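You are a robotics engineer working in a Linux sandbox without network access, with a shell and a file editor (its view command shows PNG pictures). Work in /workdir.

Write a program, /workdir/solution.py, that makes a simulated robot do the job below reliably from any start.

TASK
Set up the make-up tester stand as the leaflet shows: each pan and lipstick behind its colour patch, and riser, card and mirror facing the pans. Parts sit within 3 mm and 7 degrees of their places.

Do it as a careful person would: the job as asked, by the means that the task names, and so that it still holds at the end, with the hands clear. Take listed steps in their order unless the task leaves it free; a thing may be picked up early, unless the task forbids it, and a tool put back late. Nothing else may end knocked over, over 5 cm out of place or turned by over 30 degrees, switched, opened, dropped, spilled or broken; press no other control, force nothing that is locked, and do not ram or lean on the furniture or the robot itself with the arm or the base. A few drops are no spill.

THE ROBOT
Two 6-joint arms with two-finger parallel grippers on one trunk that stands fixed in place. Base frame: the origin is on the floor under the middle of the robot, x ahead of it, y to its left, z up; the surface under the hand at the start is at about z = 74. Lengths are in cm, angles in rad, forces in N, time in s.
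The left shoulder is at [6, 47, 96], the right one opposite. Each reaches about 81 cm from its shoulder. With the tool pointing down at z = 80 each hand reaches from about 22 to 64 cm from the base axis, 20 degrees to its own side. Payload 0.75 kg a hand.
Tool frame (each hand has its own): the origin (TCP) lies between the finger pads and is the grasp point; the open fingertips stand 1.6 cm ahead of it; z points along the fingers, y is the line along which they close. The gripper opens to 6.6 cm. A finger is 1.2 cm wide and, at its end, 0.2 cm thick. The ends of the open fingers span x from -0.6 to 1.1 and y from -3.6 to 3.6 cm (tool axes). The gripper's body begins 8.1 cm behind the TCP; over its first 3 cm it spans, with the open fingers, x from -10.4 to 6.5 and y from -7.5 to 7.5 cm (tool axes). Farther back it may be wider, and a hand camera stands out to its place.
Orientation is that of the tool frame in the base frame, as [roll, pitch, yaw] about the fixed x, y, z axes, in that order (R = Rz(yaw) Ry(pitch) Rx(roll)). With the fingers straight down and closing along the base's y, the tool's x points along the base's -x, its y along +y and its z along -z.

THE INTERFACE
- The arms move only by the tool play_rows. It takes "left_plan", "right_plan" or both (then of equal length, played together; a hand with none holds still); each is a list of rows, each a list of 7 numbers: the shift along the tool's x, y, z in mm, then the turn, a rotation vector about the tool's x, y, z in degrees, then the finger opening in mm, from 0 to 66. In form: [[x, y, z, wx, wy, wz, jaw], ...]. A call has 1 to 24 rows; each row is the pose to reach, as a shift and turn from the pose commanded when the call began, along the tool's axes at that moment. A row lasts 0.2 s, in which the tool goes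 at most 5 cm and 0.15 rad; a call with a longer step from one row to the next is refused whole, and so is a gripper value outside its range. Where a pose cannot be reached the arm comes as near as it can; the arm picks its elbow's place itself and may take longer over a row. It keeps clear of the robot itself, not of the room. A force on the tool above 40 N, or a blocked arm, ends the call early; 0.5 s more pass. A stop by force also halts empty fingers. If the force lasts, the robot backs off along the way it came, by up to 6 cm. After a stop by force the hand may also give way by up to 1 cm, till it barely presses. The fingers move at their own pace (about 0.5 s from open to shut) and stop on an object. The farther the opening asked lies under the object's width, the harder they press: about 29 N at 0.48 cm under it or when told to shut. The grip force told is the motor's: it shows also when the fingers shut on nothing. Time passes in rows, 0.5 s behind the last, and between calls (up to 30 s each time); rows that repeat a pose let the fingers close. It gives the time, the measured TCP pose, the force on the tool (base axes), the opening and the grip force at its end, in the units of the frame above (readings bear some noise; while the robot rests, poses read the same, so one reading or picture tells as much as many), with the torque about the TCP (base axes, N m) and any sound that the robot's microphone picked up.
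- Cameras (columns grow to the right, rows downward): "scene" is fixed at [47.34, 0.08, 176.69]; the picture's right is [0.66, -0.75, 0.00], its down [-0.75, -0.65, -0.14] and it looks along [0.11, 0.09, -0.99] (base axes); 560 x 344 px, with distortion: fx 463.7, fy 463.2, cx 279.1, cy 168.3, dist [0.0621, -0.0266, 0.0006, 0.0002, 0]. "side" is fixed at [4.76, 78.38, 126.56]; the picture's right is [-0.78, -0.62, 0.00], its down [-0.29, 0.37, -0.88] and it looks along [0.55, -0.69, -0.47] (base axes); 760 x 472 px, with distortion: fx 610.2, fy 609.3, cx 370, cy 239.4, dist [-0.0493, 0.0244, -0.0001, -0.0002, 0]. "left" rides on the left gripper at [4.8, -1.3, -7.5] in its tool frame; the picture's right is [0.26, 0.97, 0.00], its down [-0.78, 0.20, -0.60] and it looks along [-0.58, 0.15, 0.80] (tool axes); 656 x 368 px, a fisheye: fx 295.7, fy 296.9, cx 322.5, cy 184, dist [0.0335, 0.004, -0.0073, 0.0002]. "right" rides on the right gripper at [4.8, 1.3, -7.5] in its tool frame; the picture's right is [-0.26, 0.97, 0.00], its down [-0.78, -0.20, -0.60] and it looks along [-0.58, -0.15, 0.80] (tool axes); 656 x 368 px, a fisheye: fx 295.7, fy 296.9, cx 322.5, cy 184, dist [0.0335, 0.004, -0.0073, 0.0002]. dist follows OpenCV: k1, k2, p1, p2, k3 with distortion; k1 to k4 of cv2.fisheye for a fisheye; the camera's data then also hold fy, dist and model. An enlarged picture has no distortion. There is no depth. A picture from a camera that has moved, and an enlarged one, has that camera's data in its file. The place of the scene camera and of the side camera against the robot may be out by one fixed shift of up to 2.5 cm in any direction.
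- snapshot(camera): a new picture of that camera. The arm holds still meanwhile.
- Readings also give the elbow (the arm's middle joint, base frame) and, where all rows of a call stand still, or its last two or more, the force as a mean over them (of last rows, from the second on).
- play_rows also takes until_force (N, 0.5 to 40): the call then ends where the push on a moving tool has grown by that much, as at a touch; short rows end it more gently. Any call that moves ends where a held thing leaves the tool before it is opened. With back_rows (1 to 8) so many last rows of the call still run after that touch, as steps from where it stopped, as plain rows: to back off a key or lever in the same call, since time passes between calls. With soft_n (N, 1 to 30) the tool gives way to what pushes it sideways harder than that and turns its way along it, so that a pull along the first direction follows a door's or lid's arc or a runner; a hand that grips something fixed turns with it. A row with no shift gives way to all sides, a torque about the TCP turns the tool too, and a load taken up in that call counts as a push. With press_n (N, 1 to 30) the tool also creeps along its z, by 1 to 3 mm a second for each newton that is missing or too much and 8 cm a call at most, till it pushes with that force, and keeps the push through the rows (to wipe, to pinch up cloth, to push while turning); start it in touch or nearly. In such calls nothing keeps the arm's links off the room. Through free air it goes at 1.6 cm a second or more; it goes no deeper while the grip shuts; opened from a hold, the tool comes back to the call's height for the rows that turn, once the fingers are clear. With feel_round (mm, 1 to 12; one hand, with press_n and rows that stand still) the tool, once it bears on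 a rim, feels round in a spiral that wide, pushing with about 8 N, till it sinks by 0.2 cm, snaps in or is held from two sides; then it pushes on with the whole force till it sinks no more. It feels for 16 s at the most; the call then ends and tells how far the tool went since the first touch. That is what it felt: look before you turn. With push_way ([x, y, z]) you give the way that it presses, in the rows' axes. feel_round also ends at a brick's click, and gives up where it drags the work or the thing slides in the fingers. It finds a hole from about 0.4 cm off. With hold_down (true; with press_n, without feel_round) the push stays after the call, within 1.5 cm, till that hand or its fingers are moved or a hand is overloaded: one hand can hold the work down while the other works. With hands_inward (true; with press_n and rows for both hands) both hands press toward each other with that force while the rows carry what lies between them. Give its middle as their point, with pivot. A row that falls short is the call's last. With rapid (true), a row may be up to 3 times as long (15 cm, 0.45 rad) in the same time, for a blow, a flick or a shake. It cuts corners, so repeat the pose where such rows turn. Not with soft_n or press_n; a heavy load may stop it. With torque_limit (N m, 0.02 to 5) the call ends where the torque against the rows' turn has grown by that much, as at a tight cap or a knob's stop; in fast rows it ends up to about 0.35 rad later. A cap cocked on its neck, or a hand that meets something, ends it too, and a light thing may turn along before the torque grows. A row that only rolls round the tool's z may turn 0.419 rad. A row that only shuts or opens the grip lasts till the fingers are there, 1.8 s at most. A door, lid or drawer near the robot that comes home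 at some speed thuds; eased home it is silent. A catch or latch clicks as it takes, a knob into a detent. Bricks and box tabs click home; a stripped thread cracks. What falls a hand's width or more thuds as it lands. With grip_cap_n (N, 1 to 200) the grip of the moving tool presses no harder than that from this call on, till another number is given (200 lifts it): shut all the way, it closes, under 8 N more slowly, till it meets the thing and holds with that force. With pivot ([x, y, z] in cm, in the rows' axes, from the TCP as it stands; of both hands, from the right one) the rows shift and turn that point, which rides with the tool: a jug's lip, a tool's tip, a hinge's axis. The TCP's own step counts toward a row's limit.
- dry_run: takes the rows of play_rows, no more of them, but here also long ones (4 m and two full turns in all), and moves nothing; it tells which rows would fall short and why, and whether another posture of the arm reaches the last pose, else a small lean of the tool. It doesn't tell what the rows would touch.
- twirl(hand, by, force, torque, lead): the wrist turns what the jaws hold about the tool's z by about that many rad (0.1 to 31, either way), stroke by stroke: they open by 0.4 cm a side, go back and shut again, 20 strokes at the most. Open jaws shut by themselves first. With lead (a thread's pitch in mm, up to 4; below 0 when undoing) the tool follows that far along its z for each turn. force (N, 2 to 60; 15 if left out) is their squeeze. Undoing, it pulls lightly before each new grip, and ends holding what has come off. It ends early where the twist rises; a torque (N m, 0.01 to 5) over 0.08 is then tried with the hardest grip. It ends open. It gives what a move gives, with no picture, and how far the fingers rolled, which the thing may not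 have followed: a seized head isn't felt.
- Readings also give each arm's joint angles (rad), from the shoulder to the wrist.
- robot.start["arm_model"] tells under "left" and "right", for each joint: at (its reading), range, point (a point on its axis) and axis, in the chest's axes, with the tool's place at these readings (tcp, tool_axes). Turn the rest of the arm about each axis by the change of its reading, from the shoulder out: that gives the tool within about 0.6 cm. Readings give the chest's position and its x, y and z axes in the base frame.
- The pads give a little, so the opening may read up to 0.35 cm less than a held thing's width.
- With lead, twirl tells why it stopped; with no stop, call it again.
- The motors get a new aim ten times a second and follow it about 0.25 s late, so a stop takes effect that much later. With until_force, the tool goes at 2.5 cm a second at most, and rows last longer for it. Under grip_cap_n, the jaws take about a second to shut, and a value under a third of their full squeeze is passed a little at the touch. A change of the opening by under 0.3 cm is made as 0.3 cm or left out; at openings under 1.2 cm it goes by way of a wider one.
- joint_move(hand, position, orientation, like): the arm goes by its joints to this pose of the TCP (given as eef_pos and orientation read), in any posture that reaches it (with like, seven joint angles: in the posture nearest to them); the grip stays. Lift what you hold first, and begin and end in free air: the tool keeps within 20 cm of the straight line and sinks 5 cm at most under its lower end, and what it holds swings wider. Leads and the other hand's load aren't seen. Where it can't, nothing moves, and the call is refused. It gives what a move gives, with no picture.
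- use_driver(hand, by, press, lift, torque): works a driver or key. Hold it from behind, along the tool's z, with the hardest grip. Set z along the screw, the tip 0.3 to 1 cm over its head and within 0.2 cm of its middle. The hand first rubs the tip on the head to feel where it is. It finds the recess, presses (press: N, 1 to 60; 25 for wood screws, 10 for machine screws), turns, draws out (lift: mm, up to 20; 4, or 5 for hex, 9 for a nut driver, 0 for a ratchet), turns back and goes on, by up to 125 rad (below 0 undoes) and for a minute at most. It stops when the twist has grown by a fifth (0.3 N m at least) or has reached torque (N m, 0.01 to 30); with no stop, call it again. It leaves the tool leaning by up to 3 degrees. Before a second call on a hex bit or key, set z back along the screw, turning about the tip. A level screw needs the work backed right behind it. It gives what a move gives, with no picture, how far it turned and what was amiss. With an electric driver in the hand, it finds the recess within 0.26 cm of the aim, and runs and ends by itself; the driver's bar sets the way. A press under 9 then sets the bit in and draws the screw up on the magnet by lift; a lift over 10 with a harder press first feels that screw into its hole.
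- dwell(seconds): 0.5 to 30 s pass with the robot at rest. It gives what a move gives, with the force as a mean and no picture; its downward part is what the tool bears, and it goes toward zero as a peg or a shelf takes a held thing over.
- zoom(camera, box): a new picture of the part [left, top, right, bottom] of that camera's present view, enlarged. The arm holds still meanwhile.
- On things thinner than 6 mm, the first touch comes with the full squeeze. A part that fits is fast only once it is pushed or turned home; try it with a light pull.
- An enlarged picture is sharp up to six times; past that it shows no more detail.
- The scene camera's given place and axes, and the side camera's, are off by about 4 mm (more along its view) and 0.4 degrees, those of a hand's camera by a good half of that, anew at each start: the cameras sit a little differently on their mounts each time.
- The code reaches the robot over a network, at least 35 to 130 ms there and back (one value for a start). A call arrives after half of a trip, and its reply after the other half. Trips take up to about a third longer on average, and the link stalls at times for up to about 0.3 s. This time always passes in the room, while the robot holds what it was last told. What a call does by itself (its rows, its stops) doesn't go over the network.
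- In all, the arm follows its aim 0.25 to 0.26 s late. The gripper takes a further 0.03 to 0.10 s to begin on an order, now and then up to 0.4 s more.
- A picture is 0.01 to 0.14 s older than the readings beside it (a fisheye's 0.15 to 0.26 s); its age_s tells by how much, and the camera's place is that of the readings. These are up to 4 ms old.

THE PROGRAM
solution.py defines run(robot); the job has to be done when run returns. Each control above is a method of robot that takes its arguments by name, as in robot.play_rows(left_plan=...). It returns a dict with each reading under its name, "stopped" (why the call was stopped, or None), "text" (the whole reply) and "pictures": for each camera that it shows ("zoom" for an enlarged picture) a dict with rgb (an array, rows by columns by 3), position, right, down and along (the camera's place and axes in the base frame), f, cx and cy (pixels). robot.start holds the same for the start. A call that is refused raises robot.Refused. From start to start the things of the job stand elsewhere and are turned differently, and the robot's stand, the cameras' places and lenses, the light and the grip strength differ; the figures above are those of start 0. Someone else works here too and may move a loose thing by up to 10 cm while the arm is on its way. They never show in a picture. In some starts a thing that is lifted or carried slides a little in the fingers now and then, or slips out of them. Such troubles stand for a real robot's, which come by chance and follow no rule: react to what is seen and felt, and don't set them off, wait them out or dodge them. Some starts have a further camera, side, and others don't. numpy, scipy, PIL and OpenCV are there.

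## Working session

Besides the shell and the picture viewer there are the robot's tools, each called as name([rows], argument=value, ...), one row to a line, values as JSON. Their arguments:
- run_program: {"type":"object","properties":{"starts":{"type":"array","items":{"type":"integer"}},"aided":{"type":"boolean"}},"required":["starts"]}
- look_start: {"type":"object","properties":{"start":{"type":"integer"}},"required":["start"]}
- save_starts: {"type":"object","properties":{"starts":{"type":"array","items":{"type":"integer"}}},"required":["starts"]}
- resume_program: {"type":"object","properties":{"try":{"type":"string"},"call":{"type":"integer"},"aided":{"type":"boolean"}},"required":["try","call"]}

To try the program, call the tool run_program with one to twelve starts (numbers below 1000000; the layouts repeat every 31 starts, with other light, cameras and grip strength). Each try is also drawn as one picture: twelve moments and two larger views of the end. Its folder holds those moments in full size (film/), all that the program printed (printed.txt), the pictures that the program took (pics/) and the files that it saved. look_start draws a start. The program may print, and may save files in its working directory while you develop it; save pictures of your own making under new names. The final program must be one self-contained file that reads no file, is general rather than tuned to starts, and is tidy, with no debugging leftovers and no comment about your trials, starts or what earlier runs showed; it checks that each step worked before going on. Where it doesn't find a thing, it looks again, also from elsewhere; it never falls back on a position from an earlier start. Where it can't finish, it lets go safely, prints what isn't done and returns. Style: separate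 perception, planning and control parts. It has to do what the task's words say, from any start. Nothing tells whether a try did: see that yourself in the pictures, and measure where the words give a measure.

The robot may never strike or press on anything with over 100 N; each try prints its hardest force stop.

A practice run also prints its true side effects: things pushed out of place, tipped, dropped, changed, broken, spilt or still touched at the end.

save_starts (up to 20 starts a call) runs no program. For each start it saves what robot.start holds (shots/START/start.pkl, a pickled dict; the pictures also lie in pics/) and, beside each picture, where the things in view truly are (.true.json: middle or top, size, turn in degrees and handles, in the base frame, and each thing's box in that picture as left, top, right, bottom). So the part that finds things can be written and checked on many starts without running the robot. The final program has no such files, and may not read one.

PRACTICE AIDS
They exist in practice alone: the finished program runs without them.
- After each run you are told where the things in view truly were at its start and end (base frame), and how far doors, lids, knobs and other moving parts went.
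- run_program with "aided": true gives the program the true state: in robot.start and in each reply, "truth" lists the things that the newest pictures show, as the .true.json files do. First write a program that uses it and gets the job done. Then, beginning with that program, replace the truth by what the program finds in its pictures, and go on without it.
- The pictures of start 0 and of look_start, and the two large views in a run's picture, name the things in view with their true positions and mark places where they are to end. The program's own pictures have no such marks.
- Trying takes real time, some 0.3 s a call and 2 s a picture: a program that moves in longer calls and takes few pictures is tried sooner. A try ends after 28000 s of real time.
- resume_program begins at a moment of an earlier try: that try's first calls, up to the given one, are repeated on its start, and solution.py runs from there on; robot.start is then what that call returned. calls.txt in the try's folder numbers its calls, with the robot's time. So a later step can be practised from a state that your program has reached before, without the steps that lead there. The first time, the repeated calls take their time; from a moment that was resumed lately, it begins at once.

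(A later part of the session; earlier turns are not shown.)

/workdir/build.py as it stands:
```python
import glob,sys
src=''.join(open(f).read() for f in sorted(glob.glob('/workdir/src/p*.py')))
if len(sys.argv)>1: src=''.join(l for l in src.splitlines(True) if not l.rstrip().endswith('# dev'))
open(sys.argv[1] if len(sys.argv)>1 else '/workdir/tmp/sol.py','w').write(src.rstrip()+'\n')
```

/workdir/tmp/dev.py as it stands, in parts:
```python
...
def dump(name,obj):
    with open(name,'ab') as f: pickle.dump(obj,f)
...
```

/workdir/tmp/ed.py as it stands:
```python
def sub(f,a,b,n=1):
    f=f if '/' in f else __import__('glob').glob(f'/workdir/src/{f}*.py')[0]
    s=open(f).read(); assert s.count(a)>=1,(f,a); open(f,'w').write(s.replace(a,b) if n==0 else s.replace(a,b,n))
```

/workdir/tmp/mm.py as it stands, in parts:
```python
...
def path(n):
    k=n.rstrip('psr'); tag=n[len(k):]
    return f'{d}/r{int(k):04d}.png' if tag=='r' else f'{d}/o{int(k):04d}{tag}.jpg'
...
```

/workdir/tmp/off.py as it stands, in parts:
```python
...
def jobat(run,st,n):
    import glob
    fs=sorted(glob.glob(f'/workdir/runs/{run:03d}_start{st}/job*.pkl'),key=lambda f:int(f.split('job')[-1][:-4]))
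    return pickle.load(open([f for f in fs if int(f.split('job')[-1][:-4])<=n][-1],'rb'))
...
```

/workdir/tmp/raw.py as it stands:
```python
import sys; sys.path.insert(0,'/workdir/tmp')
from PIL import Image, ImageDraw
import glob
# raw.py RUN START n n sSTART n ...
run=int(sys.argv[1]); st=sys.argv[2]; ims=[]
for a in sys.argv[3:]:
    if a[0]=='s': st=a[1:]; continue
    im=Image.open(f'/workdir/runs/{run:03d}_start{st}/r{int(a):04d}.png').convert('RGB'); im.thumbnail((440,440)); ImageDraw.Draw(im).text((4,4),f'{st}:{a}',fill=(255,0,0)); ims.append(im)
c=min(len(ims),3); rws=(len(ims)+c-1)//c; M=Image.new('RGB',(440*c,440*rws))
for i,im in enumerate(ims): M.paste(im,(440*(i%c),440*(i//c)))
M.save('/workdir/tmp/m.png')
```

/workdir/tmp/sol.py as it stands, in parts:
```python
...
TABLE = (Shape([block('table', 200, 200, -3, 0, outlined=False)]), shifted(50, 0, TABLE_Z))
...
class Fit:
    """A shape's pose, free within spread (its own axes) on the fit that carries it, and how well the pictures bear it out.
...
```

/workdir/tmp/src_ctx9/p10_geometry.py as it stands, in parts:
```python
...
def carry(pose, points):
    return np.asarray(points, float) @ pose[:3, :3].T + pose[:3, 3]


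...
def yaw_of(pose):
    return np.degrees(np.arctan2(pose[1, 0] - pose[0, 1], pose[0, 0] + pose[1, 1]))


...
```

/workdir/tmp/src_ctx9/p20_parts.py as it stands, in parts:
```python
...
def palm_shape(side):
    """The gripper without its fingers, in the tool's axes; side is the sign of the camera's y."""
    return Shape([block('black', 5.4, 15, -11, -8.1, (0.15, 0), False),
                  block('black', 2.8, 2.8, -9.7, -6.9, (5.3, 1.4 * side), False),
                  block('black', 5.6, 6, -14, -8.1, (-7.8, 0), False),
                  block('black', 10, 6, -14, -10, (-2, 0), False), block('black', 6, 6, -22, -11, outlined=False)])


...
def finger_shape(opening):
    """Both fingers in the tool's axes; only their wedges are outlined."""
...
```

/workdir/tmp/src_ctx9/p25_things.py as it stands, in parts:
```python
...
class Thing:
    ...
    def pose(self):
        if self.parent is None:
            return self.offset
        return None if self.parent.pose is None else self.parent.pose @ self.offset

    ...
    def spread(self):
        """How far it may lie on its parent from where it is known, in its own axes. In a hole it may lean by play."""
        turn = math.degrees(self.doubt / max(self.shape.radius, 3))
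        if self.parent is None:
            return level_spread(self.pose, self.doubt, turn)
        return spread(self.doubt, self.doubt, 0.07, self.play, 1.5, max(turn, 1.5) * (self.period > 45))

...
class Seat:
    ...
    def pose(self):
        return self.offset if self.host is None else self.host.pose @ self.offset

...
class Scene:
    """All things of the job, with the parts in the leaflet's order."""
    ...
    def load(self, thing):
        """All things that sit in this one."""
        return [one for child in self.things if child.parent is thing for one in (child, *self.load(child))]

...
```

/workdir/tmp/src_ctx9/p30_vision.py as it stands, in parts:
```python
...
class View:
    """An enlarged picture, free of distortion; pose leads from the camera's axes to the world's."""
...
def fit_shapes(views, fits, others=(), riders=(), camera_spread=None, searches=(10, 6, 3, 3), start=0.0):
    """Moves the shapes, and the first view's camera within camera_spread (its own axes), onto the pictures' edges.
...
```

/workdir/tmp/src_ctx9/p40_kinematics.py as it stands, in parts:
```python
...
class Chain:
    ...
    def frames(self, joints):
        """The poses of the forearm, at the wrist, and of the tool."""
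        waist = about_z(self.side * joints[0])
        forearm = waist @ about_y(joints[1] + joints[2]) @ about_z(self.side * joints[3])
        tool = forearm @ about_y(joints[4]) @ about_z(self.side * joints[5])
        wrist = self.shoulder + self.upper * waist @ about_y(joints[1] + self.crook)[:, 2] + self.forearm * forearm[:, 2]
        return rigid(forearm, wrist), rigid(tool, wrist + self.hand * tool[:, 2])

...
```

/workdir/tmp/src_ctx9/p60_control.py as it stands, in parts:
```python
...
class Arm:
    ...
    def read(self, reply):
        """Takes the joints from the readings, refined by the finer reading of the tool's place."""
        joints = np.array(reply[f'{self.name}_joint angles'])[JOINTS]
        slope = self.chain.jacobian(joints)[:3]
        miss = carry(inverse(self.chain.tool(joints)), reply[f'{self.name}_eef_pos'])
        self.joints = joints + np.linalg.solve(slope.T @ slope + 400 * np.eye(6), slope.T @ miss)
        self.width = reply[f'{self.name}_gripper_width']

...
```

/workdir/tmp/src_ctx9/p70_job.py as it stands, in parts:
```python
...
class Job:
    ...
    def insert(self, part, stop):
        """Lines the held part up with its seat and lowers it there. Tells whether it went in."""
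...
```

```bash
cd /workdir && cat tmp/off.py; cat tmp/st3.py; cat tmp/cf.py; cat tmp/ed.py; cat tmp/short.py
```

```text
from dev import *
def views(d):
    "yield (n, View with final pose, riders world bodies, look record)"
    cams=dict(load(d+'/cams.pkl'))
    for r in load(d+'/looks.pkl'):
        if 'cam' not in r: continue
        p=dict(cams[r['n']]); p['rgb']=np.asarray(Image.open(f"{d}/r{r['n']:04d}.png"))
        v=sol.View(p); v.pose=r['cam']; v.n=r['n']
        side=-1 if r['arm']=='left' else 1
        yield r,v,[(palm_shape(side),r['riders'][1]),(finger_shape(round(r['width'],1)),r['riders'][2])]
def getview(run,st,n):
    for r,v,b in views(f'/workdir/runs/{run:03d}_start{st}'):
        if r['n']==n: return r,v,b
def crop(v,point,half,size=400,bodies=(),others=()):
    u=v.pixels(np.array(point,float)[None])[0]; s=size/(2*half)
    im=overlay(v,bodies,others,scale=s) if len(bodies) else cv2.resize(np.uint8(255*np.clip(v.image/1.25,0,1)**0.8),None,fx=s,fy=s,interpolation=cv2.INTER_CUBIC)
    im=np.pad(im,((size,size),(size,size),(0,0))); x,y=np.clip((u*s+size-size/2).astype(int),0,im.shape[0]-size)
    return im[y:y+size,x:x+size]
def rawview(run,st,n):
    d=f'/workdir/runs/{run:03d}_start{st}'; p=dict(dict(load(d+'/cams.pkl'))[n]); p['rgb']=np.asarray(Image.open(f"{d}/r{n:04d}.png")); v=sol.View(p); v.n=n
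    return v
def jobat(run,st,n):
    import glob
    fs=sorted(glob.glob(f'/workdir/runs/{run:03d}_start{st}/job*.pkl'),key=lambda f:int(f.split('job')[-1][:-4]))
    return pickle.load(open([f for f in fs if int(f.split('job')[-1][:-4])<=n][-1],'rb'))
def loud():
    old=sol.fit_shapes
    def f(views,fits,*a,**k):
        p=fits[0].pose; r=old(views,fits,*a,**k); x=fits[0]
        print(f'   try ({p[0,3]:.1f},{p[1,3]:.1f},{yaw_of(p):.0f}) -> ({x.pose[0,3]:.1f},{x.pose[1,3]:.1f},{yaw_of(x.pose):.0f}) seen {x.seen} share {x.share:.2f} shown {x.shown:.2f} fill {x.fill:.2f}'); return r
    sol.fit_shapes=f
def freshscene(run,st,n):
    "a Scene of the present code with the poses of the job saved before call n"
    old=jobat(run,st,n).scene; sc=Scene(); by={t.name:t for t in sc.things}
    for o in old.things:
        t=by[o.name]; t.offset=o.offset; t.parent=by[o.parent.name] if isinstance(o.parent,Thing) else None; t.credit=getattr(o,"credit",1)
        if getattr(o,'seated',None): t.seated=Seat(by[o.seated.host.name],o.seated.offset,o.seated.depth)
    sc.by=by
    return sc
def ridersof(v,b): return [(s,inverse(v.pose)@p) for s,p in b]
def edgeplot(v,shape,pose,others,half=None,size=700):
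    "outline points: green matched, red weak weight, yellow off"
    o=visible_outline(v,shape,pose,others); px,nm,w=find_edges(v,o,pose,3); u=v.pixels(carry(pose,o.points)); miss=np.abs(((px-u)*nm).sum(1))
    c=(u.min(0)+u.max(0))/2; half=half or (u.max(0)-u.min(0)).max()/2+12; s=size/(2*half)
    M=np.array([[s,0,size/2-s*c[0]],[0,s,size/2-s*c[1]]]); im=cv2.warpAffine(np.uint8(255*np.clip(v.image/1.25,0,1)**0.8),M,(size,size),flags=cv2.INTER_CUBIC)
    for p,ww,m in zip(u,w,miss): cv2.circle(im,tuple(int(x) for x in M@np.r_[p,1]),1,(0,255,0) if ww>.2 and m<1.6 else (255,0,0) if ww<=.2 else (255,255,0),-1)
    return im
# offline replay of the survey looks of a full run: st3.py RUN
from st2 import *
def one(d):
    i=int(d.split('start')[1]); fs=sorted(glob.glob(d+'/job*.pkl'),key=lambda f:int(f.split('job')[-1][:-4]))
    if not fs: return ''
    old=pickle.load(open(fs[0],'rb')).scene; out=[]; last=int(fs[0].split('job')[-1][:-4]); t=time.time()
    S=Scene(); S.settle(S.base,old.base.pose); S.settle(S.leaflet,old.leaflet.pose)
    job=types.SimpleNamespace(scene=S,other=lambda a:types.SimpleNamespace(bodies=lambda:[]))
    for k,(r,v,b) in enumerate(views(d)):
        if r['n']>last: break
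        sol.Job.take_in(job,v,FA(r,b),(14,8,4,3))
        if k>=1: out.append(f"{i} {r['n']} "+errors(S,i))
        if k>=3 and not S.missing: break
    return '\n'.join(out[:1]+out[-1:])+f' {time.time()-t:.0f}s'
if __name__=='__main__':
    print('\n'.join(mp.Pool(2).map(one,sorted(glob.glob('/workdir/runs/%03d_*'%int(sys.argv[1]))))))
import sys; sys.path.insert(0,'/workdir/tmp')
from off import *
S={t.name:t for t in Scene().things}
def case(run,st,n,name='card'):
    d=f'/workdir/runs/{run:03d}_start{st}'; L=load(d+'/looks.pkl'); cams={r['n']:r for r in L if 'cam' in r}
    rec=[r for r in L if r.get('part')==name and r['ns'][0]==n][0]; vs=[]; oth=[]
    for n in rec['ns']:
        v=rawview(run,st,n); r=cams[n]; v.pose=r['cam']; vs.append(v)
        oth+=[(palm_shape(-1 if r['arm']=='left' else 1),r['riders'][1]),(finger_shape(round(r['width'],1)),r['riders'][2])]
    c=cams[rec['ns'][0]]; oth+=[(S[k].shape,f[0]) for k,f in {**cams[n]['fits'],**c['fits']}.items() if k!=name]
    p=S[name]; tool=c['tool']; h=inverse(tool)@rec['before']; g=min(p.grasps,key=lambda g:length(six_of(h@g.pose)*(1,1,1,10,10,10)))
    p.put(centred(rec['before'],tool,g)); play=moved_spread(spread(0.2, 0.04, 0.2, 0.7, 3, 0.7), inverse(p.pose)@tool @ shifted(*FINGERTIP))
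    return vs,p,play,oth,rec,tool
if __name__=='__main__':
    old=sol.fit_shapes; ims=[]
    for a in ((26,79,91),(26,71,119)):
        vs,p,play,oth,rec,tool=case(*a)
        def f(views,fits,*a,**k):
            r=old(views,fits,*a,**k); x=fits[0]; dd=six_of(inverse(rec['before'])@x.pose)
            if a and len(sys.argv)>1: print(k.get('start'),f'{x.share:.2f}/{x.fill:.2f}/{x.seen}',dd[:3].round(2),np.degrees(dd[3:]).round(1))
            return r
        sol.fit_shapes=f if a[1]==79 else old
        fit=fit_part(vs,p,play,oth); ims+=[edgeplot(vs[1],p.shape,fit.pose,[TABLE,*oth],size=620)]
    Image.fromarray(np.hstack(ims)).save('tmp/m.png')
def sub(f,a,b,n=1):
    f=f if '/' in f else __import__('glob').glob(f'/workdir/src/{f}*.py')[0]
    s=open(f).read(); assert s.count(a)>=1,(f,a); open(f,'w').write(s.replace(a,b) if n==0 else s.replace(a,b,n))
import sys; sys.path.insert(0,'/workdir/tmp')
from dev import *
import traceback,json
def run(robot):
    out=sys.stdout; sys.stdout=open('log.txt','w',buffering=1); t0=time.time()
    st=os.getcwd().split('start')[-1]; cfg=json.load(open('/workdir/tmp/short.json')); cfg=cfg.get(st,cfg['*'])
    robot=Spy(robot); hook(robot); oldp=sol.Job.pick; drops=dict(cfg.get('drop',{}))
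    def pick(job,part,stop):
        oldp(job,part,stop)
        if part.name in drops:
            rise,tip=drops.pop(part.name); arm=stop.arm
            if rise:
                arm.straight(shifted(z=rise)@arm.pose)
                if part.stand: job.travel(arm,shifted(*(np.array([38,10])-part.pose[:2,3]))@arm.pose)
                arm.straight(turned_about(arm.pose[:3,3],'x',tip)@arm.pose)
            else: arm.straight(arm.pose@part.offset@shifted(z=-HOVER-1)@inverse(part.offset))
            robot.play_rows(**{f'{arm.name}_plan':[[0,0,0,0,0,0,10*arm.grasp.width+12]]*4+[[0,0,0,0,0,0,10*arm.grasp.width+12]]*3}); print('DROPPED',part.name,robot.n)
            if not rise: arm.jaw=arm.grasp.width+1.2; arm.straight(arm.pose@shifted(z=-7)); arm.jaw=0
    sol.Job.pick=pick
    try:
        job=sol.Job(robot); job.survey()
        for part in job.scene.parts:
            if part.name in cfg['parts']: job.install(part)
        job.inspect(); print('undone',[p.name for p in job.scene.parts if p.name in cfg['parts'] and not p.done])
    except Exception: traceback.print_exc(file=sys.stdout)
    sys.stdout.close(); sys.stdout=out
    L=open('log.txt').read().splitlines()
    print(f'{robot.n} calls {time.time()-t0:.0f}s',' | '.join([l.strip()[:90] for l in L if l.startswith('Trouble')][:8]+L[-1:]))
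```

```bash
cd /workdir && grep -n "== riser" -A40 runs/028_start82/log.txt | head -90; sed -n 205,235p runs/028_start82/calls.txt | cut -c1-200
```

```text
159:== riser call 210
160-riser cost 0.58 [('left', 10, 0.0, 3.4), ('left', 10, 0.0, 3.4)] (2, 0)
161-  look 212 l 0.09cm 0.2d base:0.9/0.8/335 2.2s
162-  look 214 l 0.08cm 0.1d base:0.9/0.6/164 0.5s
163-  STOPPED 218 stopped in row 7 (left hand): the held thing left the tool; the commanded pose is now the measured one | 'st position: [-0.01, -0.0, 95.99]\nchest axes: [[1.0, 0.0, 0.0], [0.0, 1.0, 0.0], [0.0, 0.0, 1.0]]\nstopped in row 7 (left hand): the held thing left the tool; the commanded pose is now the measured one'
164-Trouble: the riser slipped out of the fingers.
165-  look 222 l 0.07cm 0.4d base:0.7/0.9/776 1.3s
166-  found 222 riser(40.1,26.4,69) 1.2s
167-riser cost 0.55 [('left', 10, 0.0, 3.4), ('left', 10, 0.0, 3.4)] (2, 0)
168-  look 224 l 0.05cm 0.1d base:0.9/0.7/220 0.3s
169-  found 224  1.6s
170-Trouble: the riser is not where it was.
171-  look 227 l 0.14cm 0.3d base:0.6/0.9/735 1.2s
172-  found 227 riser(40.4,26.2,69) 0.9s
173-riser cost 0.63 [('left', 15, 0.0, 3.4), ('left', 15, 0.0, 3.4)] (2, 0)
174-  look 230 l 0.07cm 0.1d base:0.9/0.7/228 0.5s
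175-  found 230  3.2s
176-Trouble: the riser is not where it was.
177-  look 233 l 0.09cm 0.2d base:0.6/0.9/715 1.6s
178-  found 233 riser(40.4,26.2,69) 0.9s
179-riser cost 0.73 [('left', 20, 0.0, 3.4), ('left', 20, 0.0, 3.4)] (2, 0)
180-  look 236 l 0.06cm 0.1d base:0.9/0.8/232 0.4s
181-  found 236  1.1s
182-Trouble: the riser is not where it was.
183-  look 239 l 0.08cm 0.3d base:0.6/0.9/733 slim brush:0.4/0.5/95 1.5s
184-  found 239 riser(40.4,26.2,69) 1.3s
185-riser cost 0.78 [('left', 5, 0.0, 3.4), ('left', 5, 0.0, 3.4)] (2, 0)
186-  look 242 l 0.03cm 0.1d base:0.9/0.7/242 0.4s
187-  found 242  2.3s
188-Trouble: the riser is not where it was.
189-  look 245 l 0.10cm 0.2d base:0.6/0.9/735 1.2s
190-  found 245 riser(40.4,26.2,69) 1.1s
191-riser cost 0.84 [('left', 25, 0.0, 3.4), ('left', 25, 0.0, 3.4)] (2, 0)
192-  look 248 l 0.10cm 0.2d base:0.8/0.8/230 0.3s
193-  found 248  1.2s
194-Trouble: the riser is not where it was.
195-  look 251 l 0.08cm 0.3d base:0.6/0.9/737 1.5s
196-  found 251 riser(40.4,26.2,69) 2.2s
197-riser cost 1.02 [('left', 0, 0.0, 3.4), ('left', 0, 0.0, 3.4)] (2, 0)
198-  look 253 l 0.07cm 0.2d base:0.9/0.9/341 2.4s
199-  found 253  1.9s
--
358:== riser call 422
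359-  look 424 l 0.08cm 0.2d base:0.7/0.9/467 1.4s
360-riser cost 100.0 None None
361-  look 426 l 0.11cm 0.1d base:0.6/0.8/494 2.8s
362-Trouble: no way was found for the riser.
363-riser cost 100.0 None None
364-  look 428 l 0.01cm 0.2d base:0.6/0.9/512 2.8s
365-Trouble: no way was found for the riser.
366-riser cost 100.0 None None
367-  look 430 l 0.03cm 0.0d base:0.6/0.9/494 2.4s
368-Trouble: no way was found for the riser.
369-riser cost 100.0 None None
370-  look 432 l 0.02cm 0.1d base:0.6/0.9/506 1.9s
371-Trouble: no way was found for the riser.
372-riser cost 100.0 None None
373-  look 434 l 0.06cm 0.1d base:0.6/0.9/504 4.7s
374-Trouble: no way was found for the riser.
375-riser cost 100.0 None None
376-  look 436 l 0.02cm 0.1d base:0.6/0.9/488 1.0s
377-Trouble: no way was found for the riser.
378-riser cost 100.0 None None
379-  look 438 l 0.04cm 0.1d base:0.6/0.9/516 0.9s
380-Trouble: no way was found for the riser.
381-riser cost 100.0 None None
382-  look 440 l 0.01cm 0.0d base:0.6/0.9/492 0.9s
383-Trouble: no way was found for the riser.
384-riser cost 100.0 None None
385-  look 442 l 0.01cm 0.1d base:0.6/0.9/490 1.2s
386-Trouble: no way was found for the riser.
387-riser cost 100.0 None None
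388-  look 444 l 0.03cm 0.1d base:0.6/0.8/520 1.1s
389-Trouble: no way was found for the riser.
390-== purple lipstick call 444
391-== orange lipstick call 444
392-== rose lipstick call 444
393-== red lipstick call 444
394-  look 446 l 0.11cm 0.3d base:0.9/0.9/655 1.0s
395-  look 449 r 0.02cm 0.0d base:0.9/0.9/697 riser:0.0/0.0/58 1.6s
396-  part [446, 449] 0.89/0.79/174 [-0.02  0.01  0.02] [0.5 0.3 0.1]
397-   left green pan [-0.05 -0.03  0.12] [0.2 3.4 0.1] 0.89 0.79 / 0.91 0.80
398-  part [446, 449] 0.87/0.88/154 [ 0.01 -0.01  0.01] [-0.1 -0.1 -0.1]
--
420:== riser call 450
421-riser cost 100.0 None None
422-  look 452 l 0.12cm 0.2d base:0.6/0.9/505 1.0s
423-Trouble: no way was found for the riser.
424-riser cost 100.0 None None
425-  look 454 l 0.02cm 0.1d base:0.6/0.9/478 1.0s
205 426.1 s play_rows
206 427.8 s play_rows
207 429.4 s play_rows
208 431.8 s play_rows
209 431.9 s zoom
210 432.9 s zoom
211 436.5 s play_rows
212 436.6 s zoom
213 439.6 s play_rows
214 439.7 s zoom
215 441.6 s play_rows
216 443.0 s play_rows
217 444.6 s play_rows
218 447.1 s play_rows
219 449.0 s play_rows
220 451.4 s play_rows
221 456.0 s play_rows
222 456.1 s zoom
223 463.9 s play_rows
224 464.0 s zoom
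225 470.9 s play_rows
226 471.9 s play_rows
227 472.0 s zoom
228 479.7 s play_rows
229 480.7 s play_rows
230 480.8 s zoom
231 487.8 s play_rows
232 488.8 s play_rows
233 488.9 s zoom
234 496.6 s play_rows
235 497.6 s play_rows
```

View /workdir/runs/028_start82/film.png

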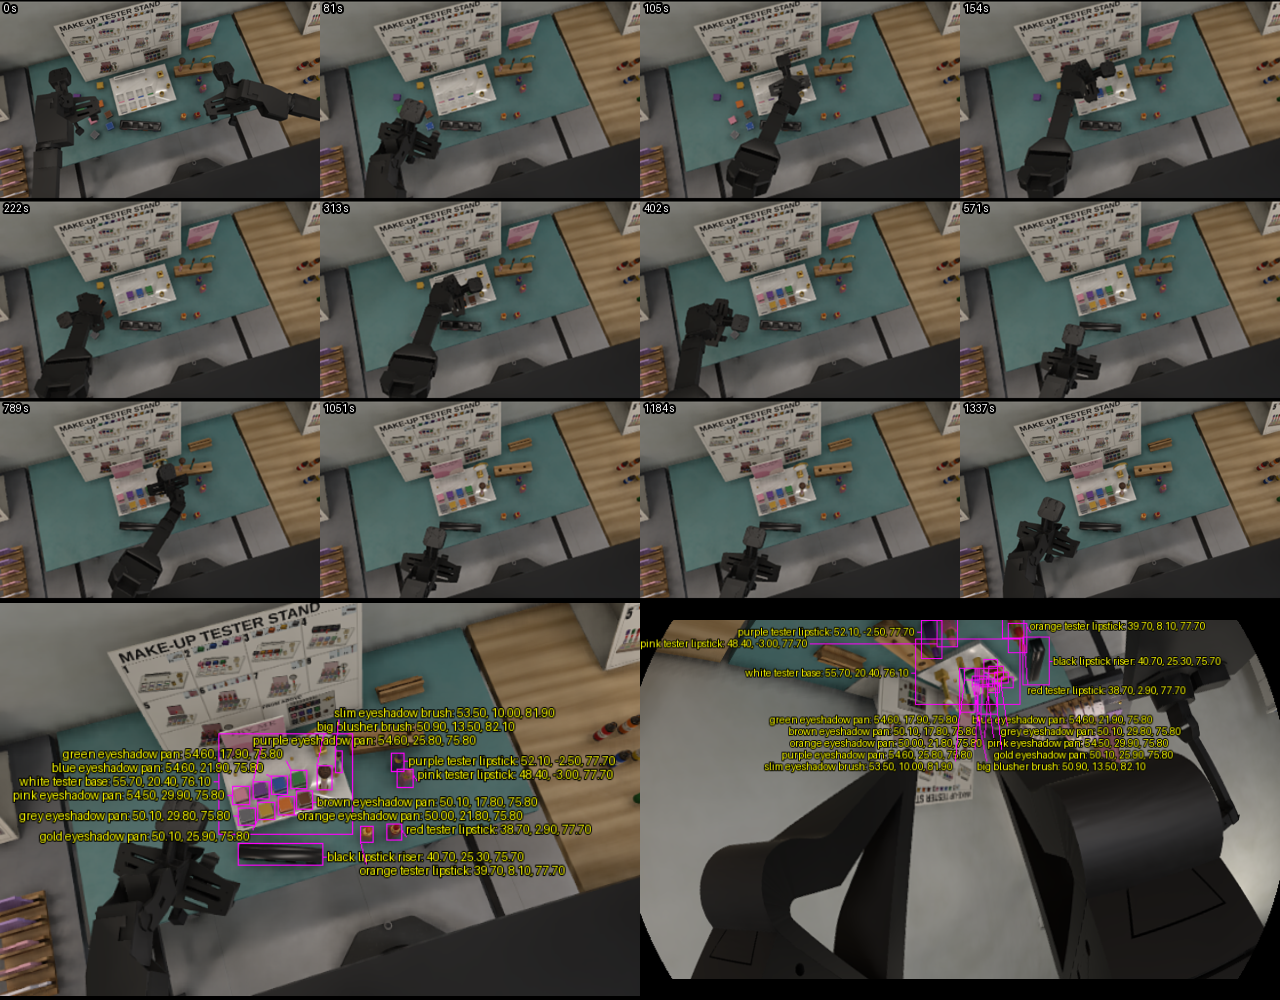

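```bash
cd /workdir && cat > tmp/x1.py <<'E'
import sys; sys.path.insert(0,'/workdir/tmp')
from off import *
job=jobat(28,82,211); arm=job.arms[0]
for r in load('runs/028_start82/moves.pkl'):
    if 211<=r['n']<=223:
        arm.calibration.state=r['state']
        f=lambda j: carry(arm.calibration.frames(j)[1],FINGERTIP).round(2)
        print(r['n'],r['rows'],r['load'],f(r['start']),f(r['goal']),f(r['end']),r['width'])
print(job.scene.parts[8].pose[:3,3],yaw_of(job.scene.parts[8].pose))
E
python3 tmp/x1.py; python3 tmp/raw.py 28 82 214 222 224; grep -l "slipped out" runs/*/log.txt runs/*/printed.txt 2>/dev/null; grep -h "has slid" runs/02[0-8]*/log.txt | sort | uniq -c
```

```text
211 8 None [49.6  31.97 81.43] [40.94 27.03 81.  ] [40.97 27.19 80.97] 6.38
213 6 None [41.04 27.16 81.03] [40.63 26.29 76.37] [40.6  26.34 76.37] 5.4
215 3 None [40.54 26.29 76.4 ] [40.54 26.09 75.09] [40.47 26.05 74.98] 5.4
217 3 riser [40.48 26.05 74.97] [40.48 26.05 76.97] [40.34 26.05 76.76] 3.36
220 7 None [48.82 24.17 80.95] [49.04 25.21 86.86] [48.99 25.08 87.25] 5.38
221 15 None [48.99 25.08 87.25] [38.08 31.28 96.85] [38.01 31.3  97.01] 5.38
223 17 None [37.97 31.36 96.99] [39.77 25.38 81.  ] [39.73 25.49 80.74] 6.36
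[40.58 26.06 74.  ] -110.05717259511742
runs/024_start63/log.txt
runs/024_start68/log.txt
runs/024_start71/log.txt
runs/024_start74/log.txt
runs/028_start82/log.txt
runs/024_start63/printed.txt
runs/024_start68/printed.txt
runs/024_start71/printed.txt
runs/024_start74/printed.txt
runs/028_start82/printed.txt
     10 Trouble: the card has slid in the fingers.
      3 Trouble: the mirror has slid in the fingers.
      2 Trouble: the riser has slid in the fingers.
```

View /workdir/tmp/m.png

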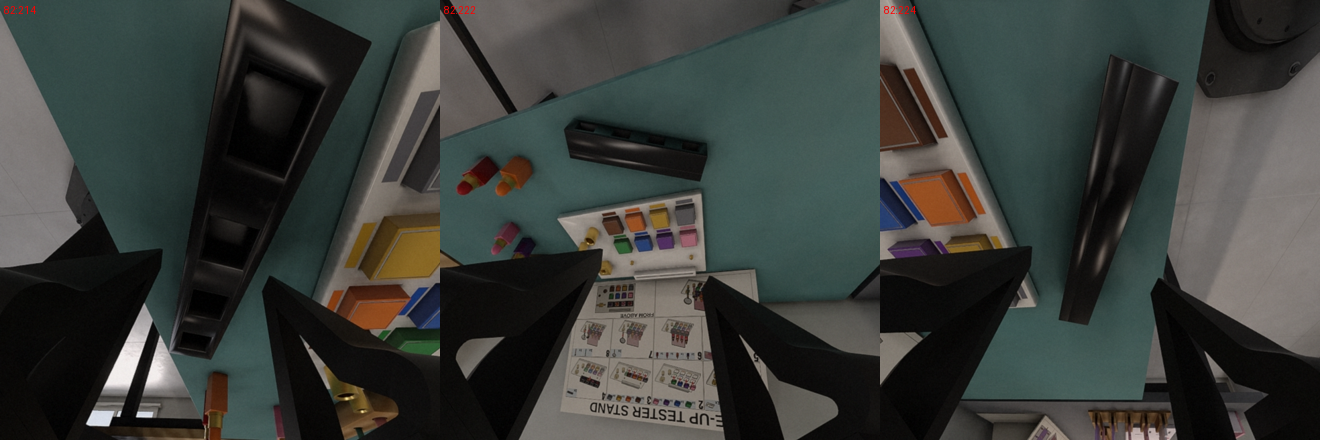

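```bash
cd /workdir && cat > tmp/x2.py <<'E'
import sys,glob,re; sys.path.insert(0,'/workdir/tmp')
import numpy as np
rows=[];n=0
for f in sorted(glob.glob('/workdir/runs/02[0-8]*/log.txt')):
    L=open(f).read().splitlines(); cur=None; first=False; full=sum(l.startswith('==') for l in L)>10; n+=full
    for l in L:
        m=re.match(r'(.*) cost ',l)
        if m: cur=m.group(1); first=True
        m=re.match(r'  part \[(.*?)\] (\S+)/(\S+)/(\d+) \[(.*?)\] \[(.*?)\]',l)
        if m and first:
            first=False; d=np.array(m.group(5).split(),float); r=np.array(m.group(6).split(),float)
            rows.append((cur,f.split('/')[-2],m.group(1),float(m.group(2)),d,r))
print(n,'full runs',len(rows))
for kind in ('pan','riser','lipstick','mirror','card','brush'):
    R=[r for r in rows if kind in r[0]]; z=np.array([r[4][2] for r in R]); a=np.array([np.linalg.norm(r[5]) for r in R])
    print(kind,len(R),'dz pct',np.percentile(z,[1,10,50,90,99]).round(2),'rot',np.percentile(a,[50,90,99]).round(1))
    for r in R:
        if kind!='card' and (r[4][2]<-0.3 or np.linalg.norm(r[5])>6): print('    ',r[0],r[1],r[2],r[3],r[4],r[5])
E
python3 tmp/x2.py
```

```text
24 full runs 510
pan 195 dz pct [-0.27 -0.06  0.04  0.16  0.3 ] rot [0.8 2.4 3.2]
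     pink pan 028_start82 99, 100 0.65 [ 0.09 -0.05 -0.35] [-0.2 -1.3 -0.3]
     brown pan 028_start90 122, 123 0.68 [-0.   -0.01 -0.46] [0.2 2.4 0.1]
riser 40 dz pct [-0.26 -0.23 -0.01  0.04  0.22] rot [0.7 1.2 2.6]
lipstick 139 dz pct [-0.18 -0.02  0.04  0.1   0.2 ] rot [0.5 1.3 2.6]
mirror 30 dz pct [-0.37 -0.13  0.03  0.1   0.14] rot [0.6 3.5 6.4]
     mirror 020_start39 491 0.56 [-0.34  0.   -0.38] [ 0.2 -0.1 -0.1]
     mirror 020_start41 377 0.66 [ 0.21 -0.01 -0.36] [-0.   0.7  0.5]
     mirror 028_start80 434, 435 0.37 [ 0.02 -0.34 -0.12] [-7.1 -0.2 -0.5]
card 52 dz pct [-0.61 -0.32 -0.08  0.12  0.43] rot [0.9 2.3 5. ]
brush 54 dz pct [-0.28 -0.05  0.04  0.12  0.34] rot [0.8 1.5 2.2]
     slim brush 020_start44 1344, 1345 0.25 [ 0.51 -0.09 -0.45] [-0.1 -1.6  0. ]
```

```bash
cd /workdir && cat > tmp/bench.py <<'E'
# share/fill of all recorded part fits of a run at their recorded poses, with the present code: bench.py RUN tag
import sys,glob; sys.path.insert(0,'/workdir/tmp')
from off import *
import multiprocessing as mp
S={t.name:t for t in Scene().things}
def one(d):
    L=load(d+'/looks.pkl'); cams={r['n']:r for r in L if 'cam' in r}; raw=dict(load(d+'/cams.pkl')); out=[]; cache={}
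    for rec in L:
        if 'part' not in rec: continue
        name=rec['part']; vs=[]; oth=[]; things={}
        for n in rec['ns']:
            if n not in cache:
                p=dict(raw[n]); p['rgb']=np.asarray(Image.open(f"{d}/r{n:04d}.png")); cache={k:v for k,v in cache.items() if abs(k-n)<6}; cache[n]=sol.View(p); cache[n].pose=cams[n]['cam']
            r=cams[n]; vs.append(cache[n]); things={**r['fits'],**things}
            if len(out)<1e9: oth+=[(palm_shape(-1 if r['arm']=='left' else 1),r['riders'][1]),(finger_shape(round(r['width'],1)),r['riders'][2])]
        oth+=[(S[k].shape,f[0]) for k,f in things.items() if k!=name]
        f=Fit(S[name].shape,rec['pose'],spread(.05,.05,.05,.5,.5,.5)); fit_shapes(vs,[f],[TABLE,*oth],searches=(3,))
        out.append((int(d.split('start')[1]),rec['ns'][0],name,f.share,f.fill,f.seen))
    return out
if __name__=='__main__':
    R=sum(mp.Pool(2).map(one,sorted(glob.glob('/workdir/runs/%03d_*'%int(sys.argv[1])))),[]); pickle.dump(R,open(f'/workdir/tmp/bench_{sys.argv[2]}.pkl','wb'))
    for name in S:
        a=np.array([r[3:5] for r in R if r[2]==name])
        if len(a): print(f'{name:16s}{len(a):4d} share',np.percentile(a[:,0],[0,5,25,50]).round(2),'fill',np.percentile(a[:,1],[0,5,25,50]).round(2))
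E
python3 build.py && time python3 tmp/bench.py 28 old
```

```text
green pan         58 share [0.44 0.49 0.56 0.69] fill [0.72 0.77 0.81 0.86]
blue pan          60 share [0.46 0.51 0.59 0.66] fill [0.66 0.7  0.75 0.82]
purple pan        60 share [0.54 0.57 0.64 0.72] fill [0.8  0.82 0.88 0.91]
pink pan          56 share [0.25 0.42 0.54 0.73] fill [0.6  0.65 0.83 0.91]
brown pan         54 share [0.44 0.5  0.6  0.69] fill [0.76 0.78 0.84 0.87]
orange pan        54 share [0.46 0.5  0.54 0.57] fill [0.43 0.45 0.61 0.75]
gold pan          55 share [0.48 0.61 0.67 0.7 ] fill [0.52 0.66 0.77 0.83]
grey pan          62 share [0.37 0.44 0.55 0.62] fill [0.91 0.94 0.97 0.98]
riser             68 share [0.45 0.47 0.56 0.64] fill [0.66 0.72 0.91 0.94]
card             115 share [0.24 0.51 0.84 0.87] fill [0.42 0.63 0.77 0.89]
purple lipstick   53 share [0.45 0.54 0.61 0.66] fill [0.66 0.71 0.77 0.81]
orange lipstick   52 share [0.37 0.42 0.48 0.54] fill [0.22 0.37 0.48 0.57]
rose lipstick     66 share [0.13 0.28 0.36 0.43] fill [0.3  0.46 0.59 0.72]
red lipstick      56 share [0.37 0.44 0.57 0.62] fill [0.32 0.36 0.51 0.59]
mirror           114 share [0.5  0.55 0.65 0.71] fill [0.54 0.66 0.78 0.87]
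big brush         65 share [0.53 0.58 0.62 0.66] fill [0.64 0.74 0.84 0.91]
slim brush        71 share [0.35 0.39 0.53 0.63] fill [0.33 0.55 0.66 0.72]
real	0m43.738s
user	1m19.713s
sys	0m2.292s
```

```bash
cd /workdir && cp -r src tmp/src_ctx10a && cat > tmp/e.py <<'E'
import sys; sys.path.insert(0,'/workdir/tmp')
from ed import sub
sub('p00',"'table': ((0.39, 0.57, 0.58)","'table': ((0.38, 0.57, 0.58)")
sub('p00',"'glass': ((0.39, 0.57, 0.58)","'glass': ((0.38, 0.57, 0.58)")
for a,b in [("(0.90, 0.78, 0.37)","(0.90, 0.77, 0.34)"),("(0.96, 0.55, 0.25)","(0.96, 0.51, 0.22)"),("(0.96, 0.65, 0.77)","(0.96, 0.62, 0.73)"),
 ("(0.80, 0.22, 0.24)","(0.80, 0.19, 0.21)"),("(0.92, 0.50, 0.68)","(0.92, 0.46, 0.63)"),("(0.92, 0.75, 0.30)","(0.92, 0.75, 0.29)"),
 ("(0.88, 0.56, 0.69)","(0.88, 0.54, 0.67)"),("(0.95, 0.72, 0.82)","(0.95, 0.72, 0.81)"),("(0.92, 0.84, 0.81)","(0.92, 0.83, 0.80)"),("(0.42, 0.33, 0.27)","(0.42, 0.32, 0.25)")]: sub('p00',a,b)
E
python3 tmp/e.py && python3 build.py && python3 tmp/bench.py 28 new
```

```text
green pan         58 share [0.44 0.5  0.56 0.71] fill [0.73 0.77 0.82 0.87]
blue pan          60 share [0.48 0.52 0.6  0.67] fill [0.65 0.7  0.75 0.82]
purple pan        60 share [0.54 0.57 0.64 0.72] fill [0.79 0.82 0.88 0.91]
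pink pan          56 share [0.39 0.52 0.65 0.75] fill [0.81 0.86 0.93 0.97]
brown pan         54 share [0.46 0.49 0.58 0.67] fill [0.75 0.78 0.85 0.87]
orange pan        54 share [0.42 0.46 0.51 0.58] fill [0.63 0.68 0.78 0.83]
gold pan          55 share [0.48 0.61 0.67 0.69] fill [0.6  0.74 0.8  0.86]
grey pan          62 share [0.37 0.44 0.55 0.62] fill [0.91 0.94 0.98 0.99]
riser             68 share [0.45 0.48 0.57 0.65] fill [0.69 0.74 0.93 0.94]
card             115 share [0.24 0.51 0.84 0.88] fill [0.5  0.69 0.82 0.91]
purple lipstick   53 share [0.47 0.56 0.63 0.67] fill [0.69 0.73 0.78 0.82]
orange lipstick   52 share [0.43 0.5  0.55 0.59] fill [0.4  0.55 0.63 0.68]
rose lipstick     66 share [0.35 0.4  0.49 0.56] fill [0.52 0.71 0.76 0.85]
red lipstick      56 share [0.44 0.51 0.59 0.66] fill [0.45 0.49 0.57 0.67]
mirror           114 share [0.5  0.56 0.65 0.71] fill [0.6  0.74 0.86 0.91]
big brush         65 share [0.55 0.58 0.63 0.67] fill [0.72 0.77 0.86 0.91]
slim brush        71 share [0.35 0.39 0.54 0.63] fill [0.33 0.57 0.68 0.73]
```

```bash
cd /workdir && cat tmp/col.py | head -40; cat tmp/col2.py | head -30
```

```text
from off import *
import glob,multiprocessing as mp
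S={t.name:t for t in Scene().things}
def one(d):
    out=[]
    for k,(r,v,b) in enumerate(views(d)):
        if k%3: continue
        B={n:(S[n].shape,f[0]) for n,f in r['fits'].items()}
        if 'base' not in r['fits'] or r['fits']['base'][2]<.5: continue
        for n,f in r['fits'].items():
            if n in('base','leaflet') or f[1]<60 or (f[2]<.45 and length(f[0][:2,3]-B['base'][1][:2,3])>13): continue
            sh=S[n].shape; P=carry(f[0],sh.fillers); eye=v.pose[:3,3]; rays=unit(P-eye); dep,col=cast(eye,rays,[B[n]])
            oth=[x for m,x in B.items() if m!=n]+b+([(S[r['load'][0]].shape,r['load'][1])] if r['load'] else [])
            ok=v.shows(v.pixels(P))&(cast(eye,rays,oth)[0]>dep)
            px=v.sample(v.pixels(P[ok]))
            out+=[(n,c,*p) for c,p in zip(col[ok],px)]
    return d,out
if __name__=='__main__':
    R=mp.Pool(2).map(one,sorted(glob.glob('/workdir/runs/028_*'))); pickle.dump(R,open('/workdir/tmp/col.pkl','wb'))
from off import *
R=pickle.load(open('/workdir/tmp/col.pkl','rb')); names=list(COLOURS)
G={}
for d,out in R:
    for n,c,*p in out: G.setdefault((n.split()[-1],names[c]),[]).append(p)
for (n,c),p in sorted(G.items()):
    p=np.array(p); 
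    if len(p)<300: continue
    rgb=PALETTE[COLOUR_INDEX[c]].astype(float); A=np.column_stack([rgb,np.ones(3)]); x=np.linalg.lstsq(A,p.T,rcond=None)[0].T
    res=p-x@A.T; nrm=unit(np.cross(rgb,np.ones(3))); e=(res@nrm)/(0.025+0.07*length(p)); w=x[:,1]/np.maximum(x.sum(1),.02)
    m=colour_misfit(p,COLOUR_INDEX[c])
    print(f'{n:9s}{c:7s}{len(p):6d} ok {np.mean(m<1.3):.2f} white',np.percentile(w,(5,15,50,85)).round(2),'off-hue',np.percentile(e,(10,50,90)).round(1),'med',np.median(p/p.max(1,keepdims=True),0).round(2),(rgb/rgb.max()).round(2))
```

```bash
cd /workdir/tmp && python3 col.py && python3 col2.py
```

```text
brush    brass    5667 ok 0.96 white [-0.14 -0.07  0.02  0.12] off-hue [-0.6 -0.   0.4] med [1.   0.87 0.39] [1.   0.86 0.38]
brush    hair    10815 ok 0.98 white [-0.12 -0.08 -0.03  0.03] off-hue [-0.1  0.1  0.2] med [1.   0.73 0.57] [1.   0.76 0.6 ]
brush    petrol   5499 ok 0.70 white [-0.12 -0.08  0.09  0.67] off-hue [0.1 0.3 0.8] med [0.48 1.   0.96] [0.38 0.96 1.  ]
brush    pink     8225 ok 0.90 white [-0.43 -0.24 -0.02  0.15] off-hue [-1.  -0.4 -0.1] med [1.   0.66 0.71] [1.   0.65 0.76]
card     blush    3943 ok 0.75 white [-0.38 -0.3  -0.14  0.21] off-hue [-0.5 -0.2  0. ] med [1.   0.56 0.68] [1.   0.61 0.76]
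card     card     8145 ok 0.91 white [-0.46 -0.32 -0.08  0.22] off-hue [-0.4 -0.1  0.1] med [1.   0.74 0.82] [1.   0.76 0.85]
card     cream    2989 ok 0.79 white [-1.27 -0.95 -0.51  0.1 ] off-hue [-0.1  0.   0.2] med [1.   0.84 0.8 ] [1.   0.9  0.87]
foot     wood    10908 ok 0.93 white [-0.25 -0.17 -0.04  0.12] off-hue [-0.2  0.   0.2] med [1.   0.75 0.47] [1.   0.76 0.49]
holder   wood    17512 ok 0.94 white [-0.2  -0.14 -0.01  0.13] off-hue [-0.2 -0.1  0.1] med [1.   0.77 0.49] [1.   0.76 0.49]
lipstick brass   17527 ok 0.84 white [-0.24 -0.16 -0.05  0.06] off-hue [-0.3  0.3  1.3] med [1.   0.79 0.34] [1.   0.86 0.38]
lipstick orange  16499 ok 0.78 white [-0.26 -0.2  -0.08  0.04] off-hue [-0.   0.3  0.6] med [1.   0.47 0.18] [1.   0.53 0.23]
lipstick purple  21463 ok 0.88 white [-0.32 -0.19 -0.07  0.2 ] off-hue [-0.6 -0.2  0.5] med [0.75 0.42 1.  ] [0.74 0.47 1.  ]
lipstick red     15268 ok 0.80 white [-0.13 -0.07  0.01  0.15] off-hue [-0.2 -0.   0.1] med [1.   0.25 0.27] [1.   0.24 0.26]
lipstick rose    15451 ok 0.92 white [-0.32 -0.18 -0.04  0.08] off-hue [-0.5 -0.1  0.1] med [1.   0.48 0.66] [1.   0.5  0.68]
mirror   brass    3732 ok 0.86 white [-0.3  -0.17 -0.02  0.12] off-hue [-0.5  0.2  0.7] med [1.   0.82 0.37] [1.   0.86 0.38]
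mirror   glass    3451 ok 0.54 white [-0.16 -0.13  0.08  2.  ] off-hue [-0.1 -0.   0.8] med [0.68 0.97 1.  ] [0.66 0.98 1.  ]
pan      blue    44750 ok 0.90 white [-0.14 -0.09 -0.03  0.13] off-hue [-0.4 -0.2 -0. ] med [0.32 0.52 1.  ] [0.34 0.56 1.  ]
pan      brown   34414 ok 0.89 white [-0.1  -0.07  0.    0.2 ] off-hue [-0.   0.1  0.3] med [1.   0.66 0.49] [1.   0.68 0.48]
pan      gold    31028 ok 0.89 white [-0.22 -0.15 -0.03  0.11] off-hue [-0.1  0.1  0.6] med [1.   0.79 0.29] [1.   0.82 0.32]
pan      green   45714 ok 0.89 white [-0.07 -0.05  0.01  0.2 ] off-hue [-0.1  0.1  0.3] med [0.49 1.   0.57] [0.48 1.   0.57]
pan      grey    16563 ok 0.96 white [-0.56 -0.27  0.06  2.71] off-hue [-0.2 -0.   0.1] med [0.93 0.94 1.  ] [0.92 0.96 1.  ]
pan      orange  38635 ok 0.88 white [-0.14 -0.08  0.02  0.14] off-hue [-0.1  0.1  0.4] med [1.   0.53 0.25] [1.   0.53 0.23]
pan      pink    32109 ok 0.99 white [-0.41 -0.32 -0.09  0.09] off-hue [-0.2  0.   0.2] med [1.   0.61 0.74] [1.   0.65 0.76]
pan      purple  39720 ok 0.93 white [-0.2  -0.12 -0.04  0.13] off-hue [-0.3  0.   0.3] med [0.74 0.44 1.  ] [0.74 0.47 1.  ]
riser    black   28765 ok 0.86 white [-0.2  -0.06  8.85 42.61] off-hue [-0.4 -0.   0.2] med [1.   0.92 0.95] [0.95 1.   1.  ]
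riser    orange    620 ok 0.84 white [-0.18 -0.16 -0.1   0.  ] off-hue [0.1 0.3 0.5] med [1.   0.45 0.16] [1.   0.53 0.23]
riser    purple    742 ok 0.94 white [-0.22 -0.2  -0.13  0.06] off-hue [-0.5 -0.3 -0. ] med [0.75 0.35 1.  ] [0.74 0.47 1.  ]
riser    rose      923 ok 0.96 white [-0.19 -0.15 -0.08  0.02] off-hue [-0.2 -0.   0.2] med [1.   0.46 0.66] [1.   0.5  0.68]
```

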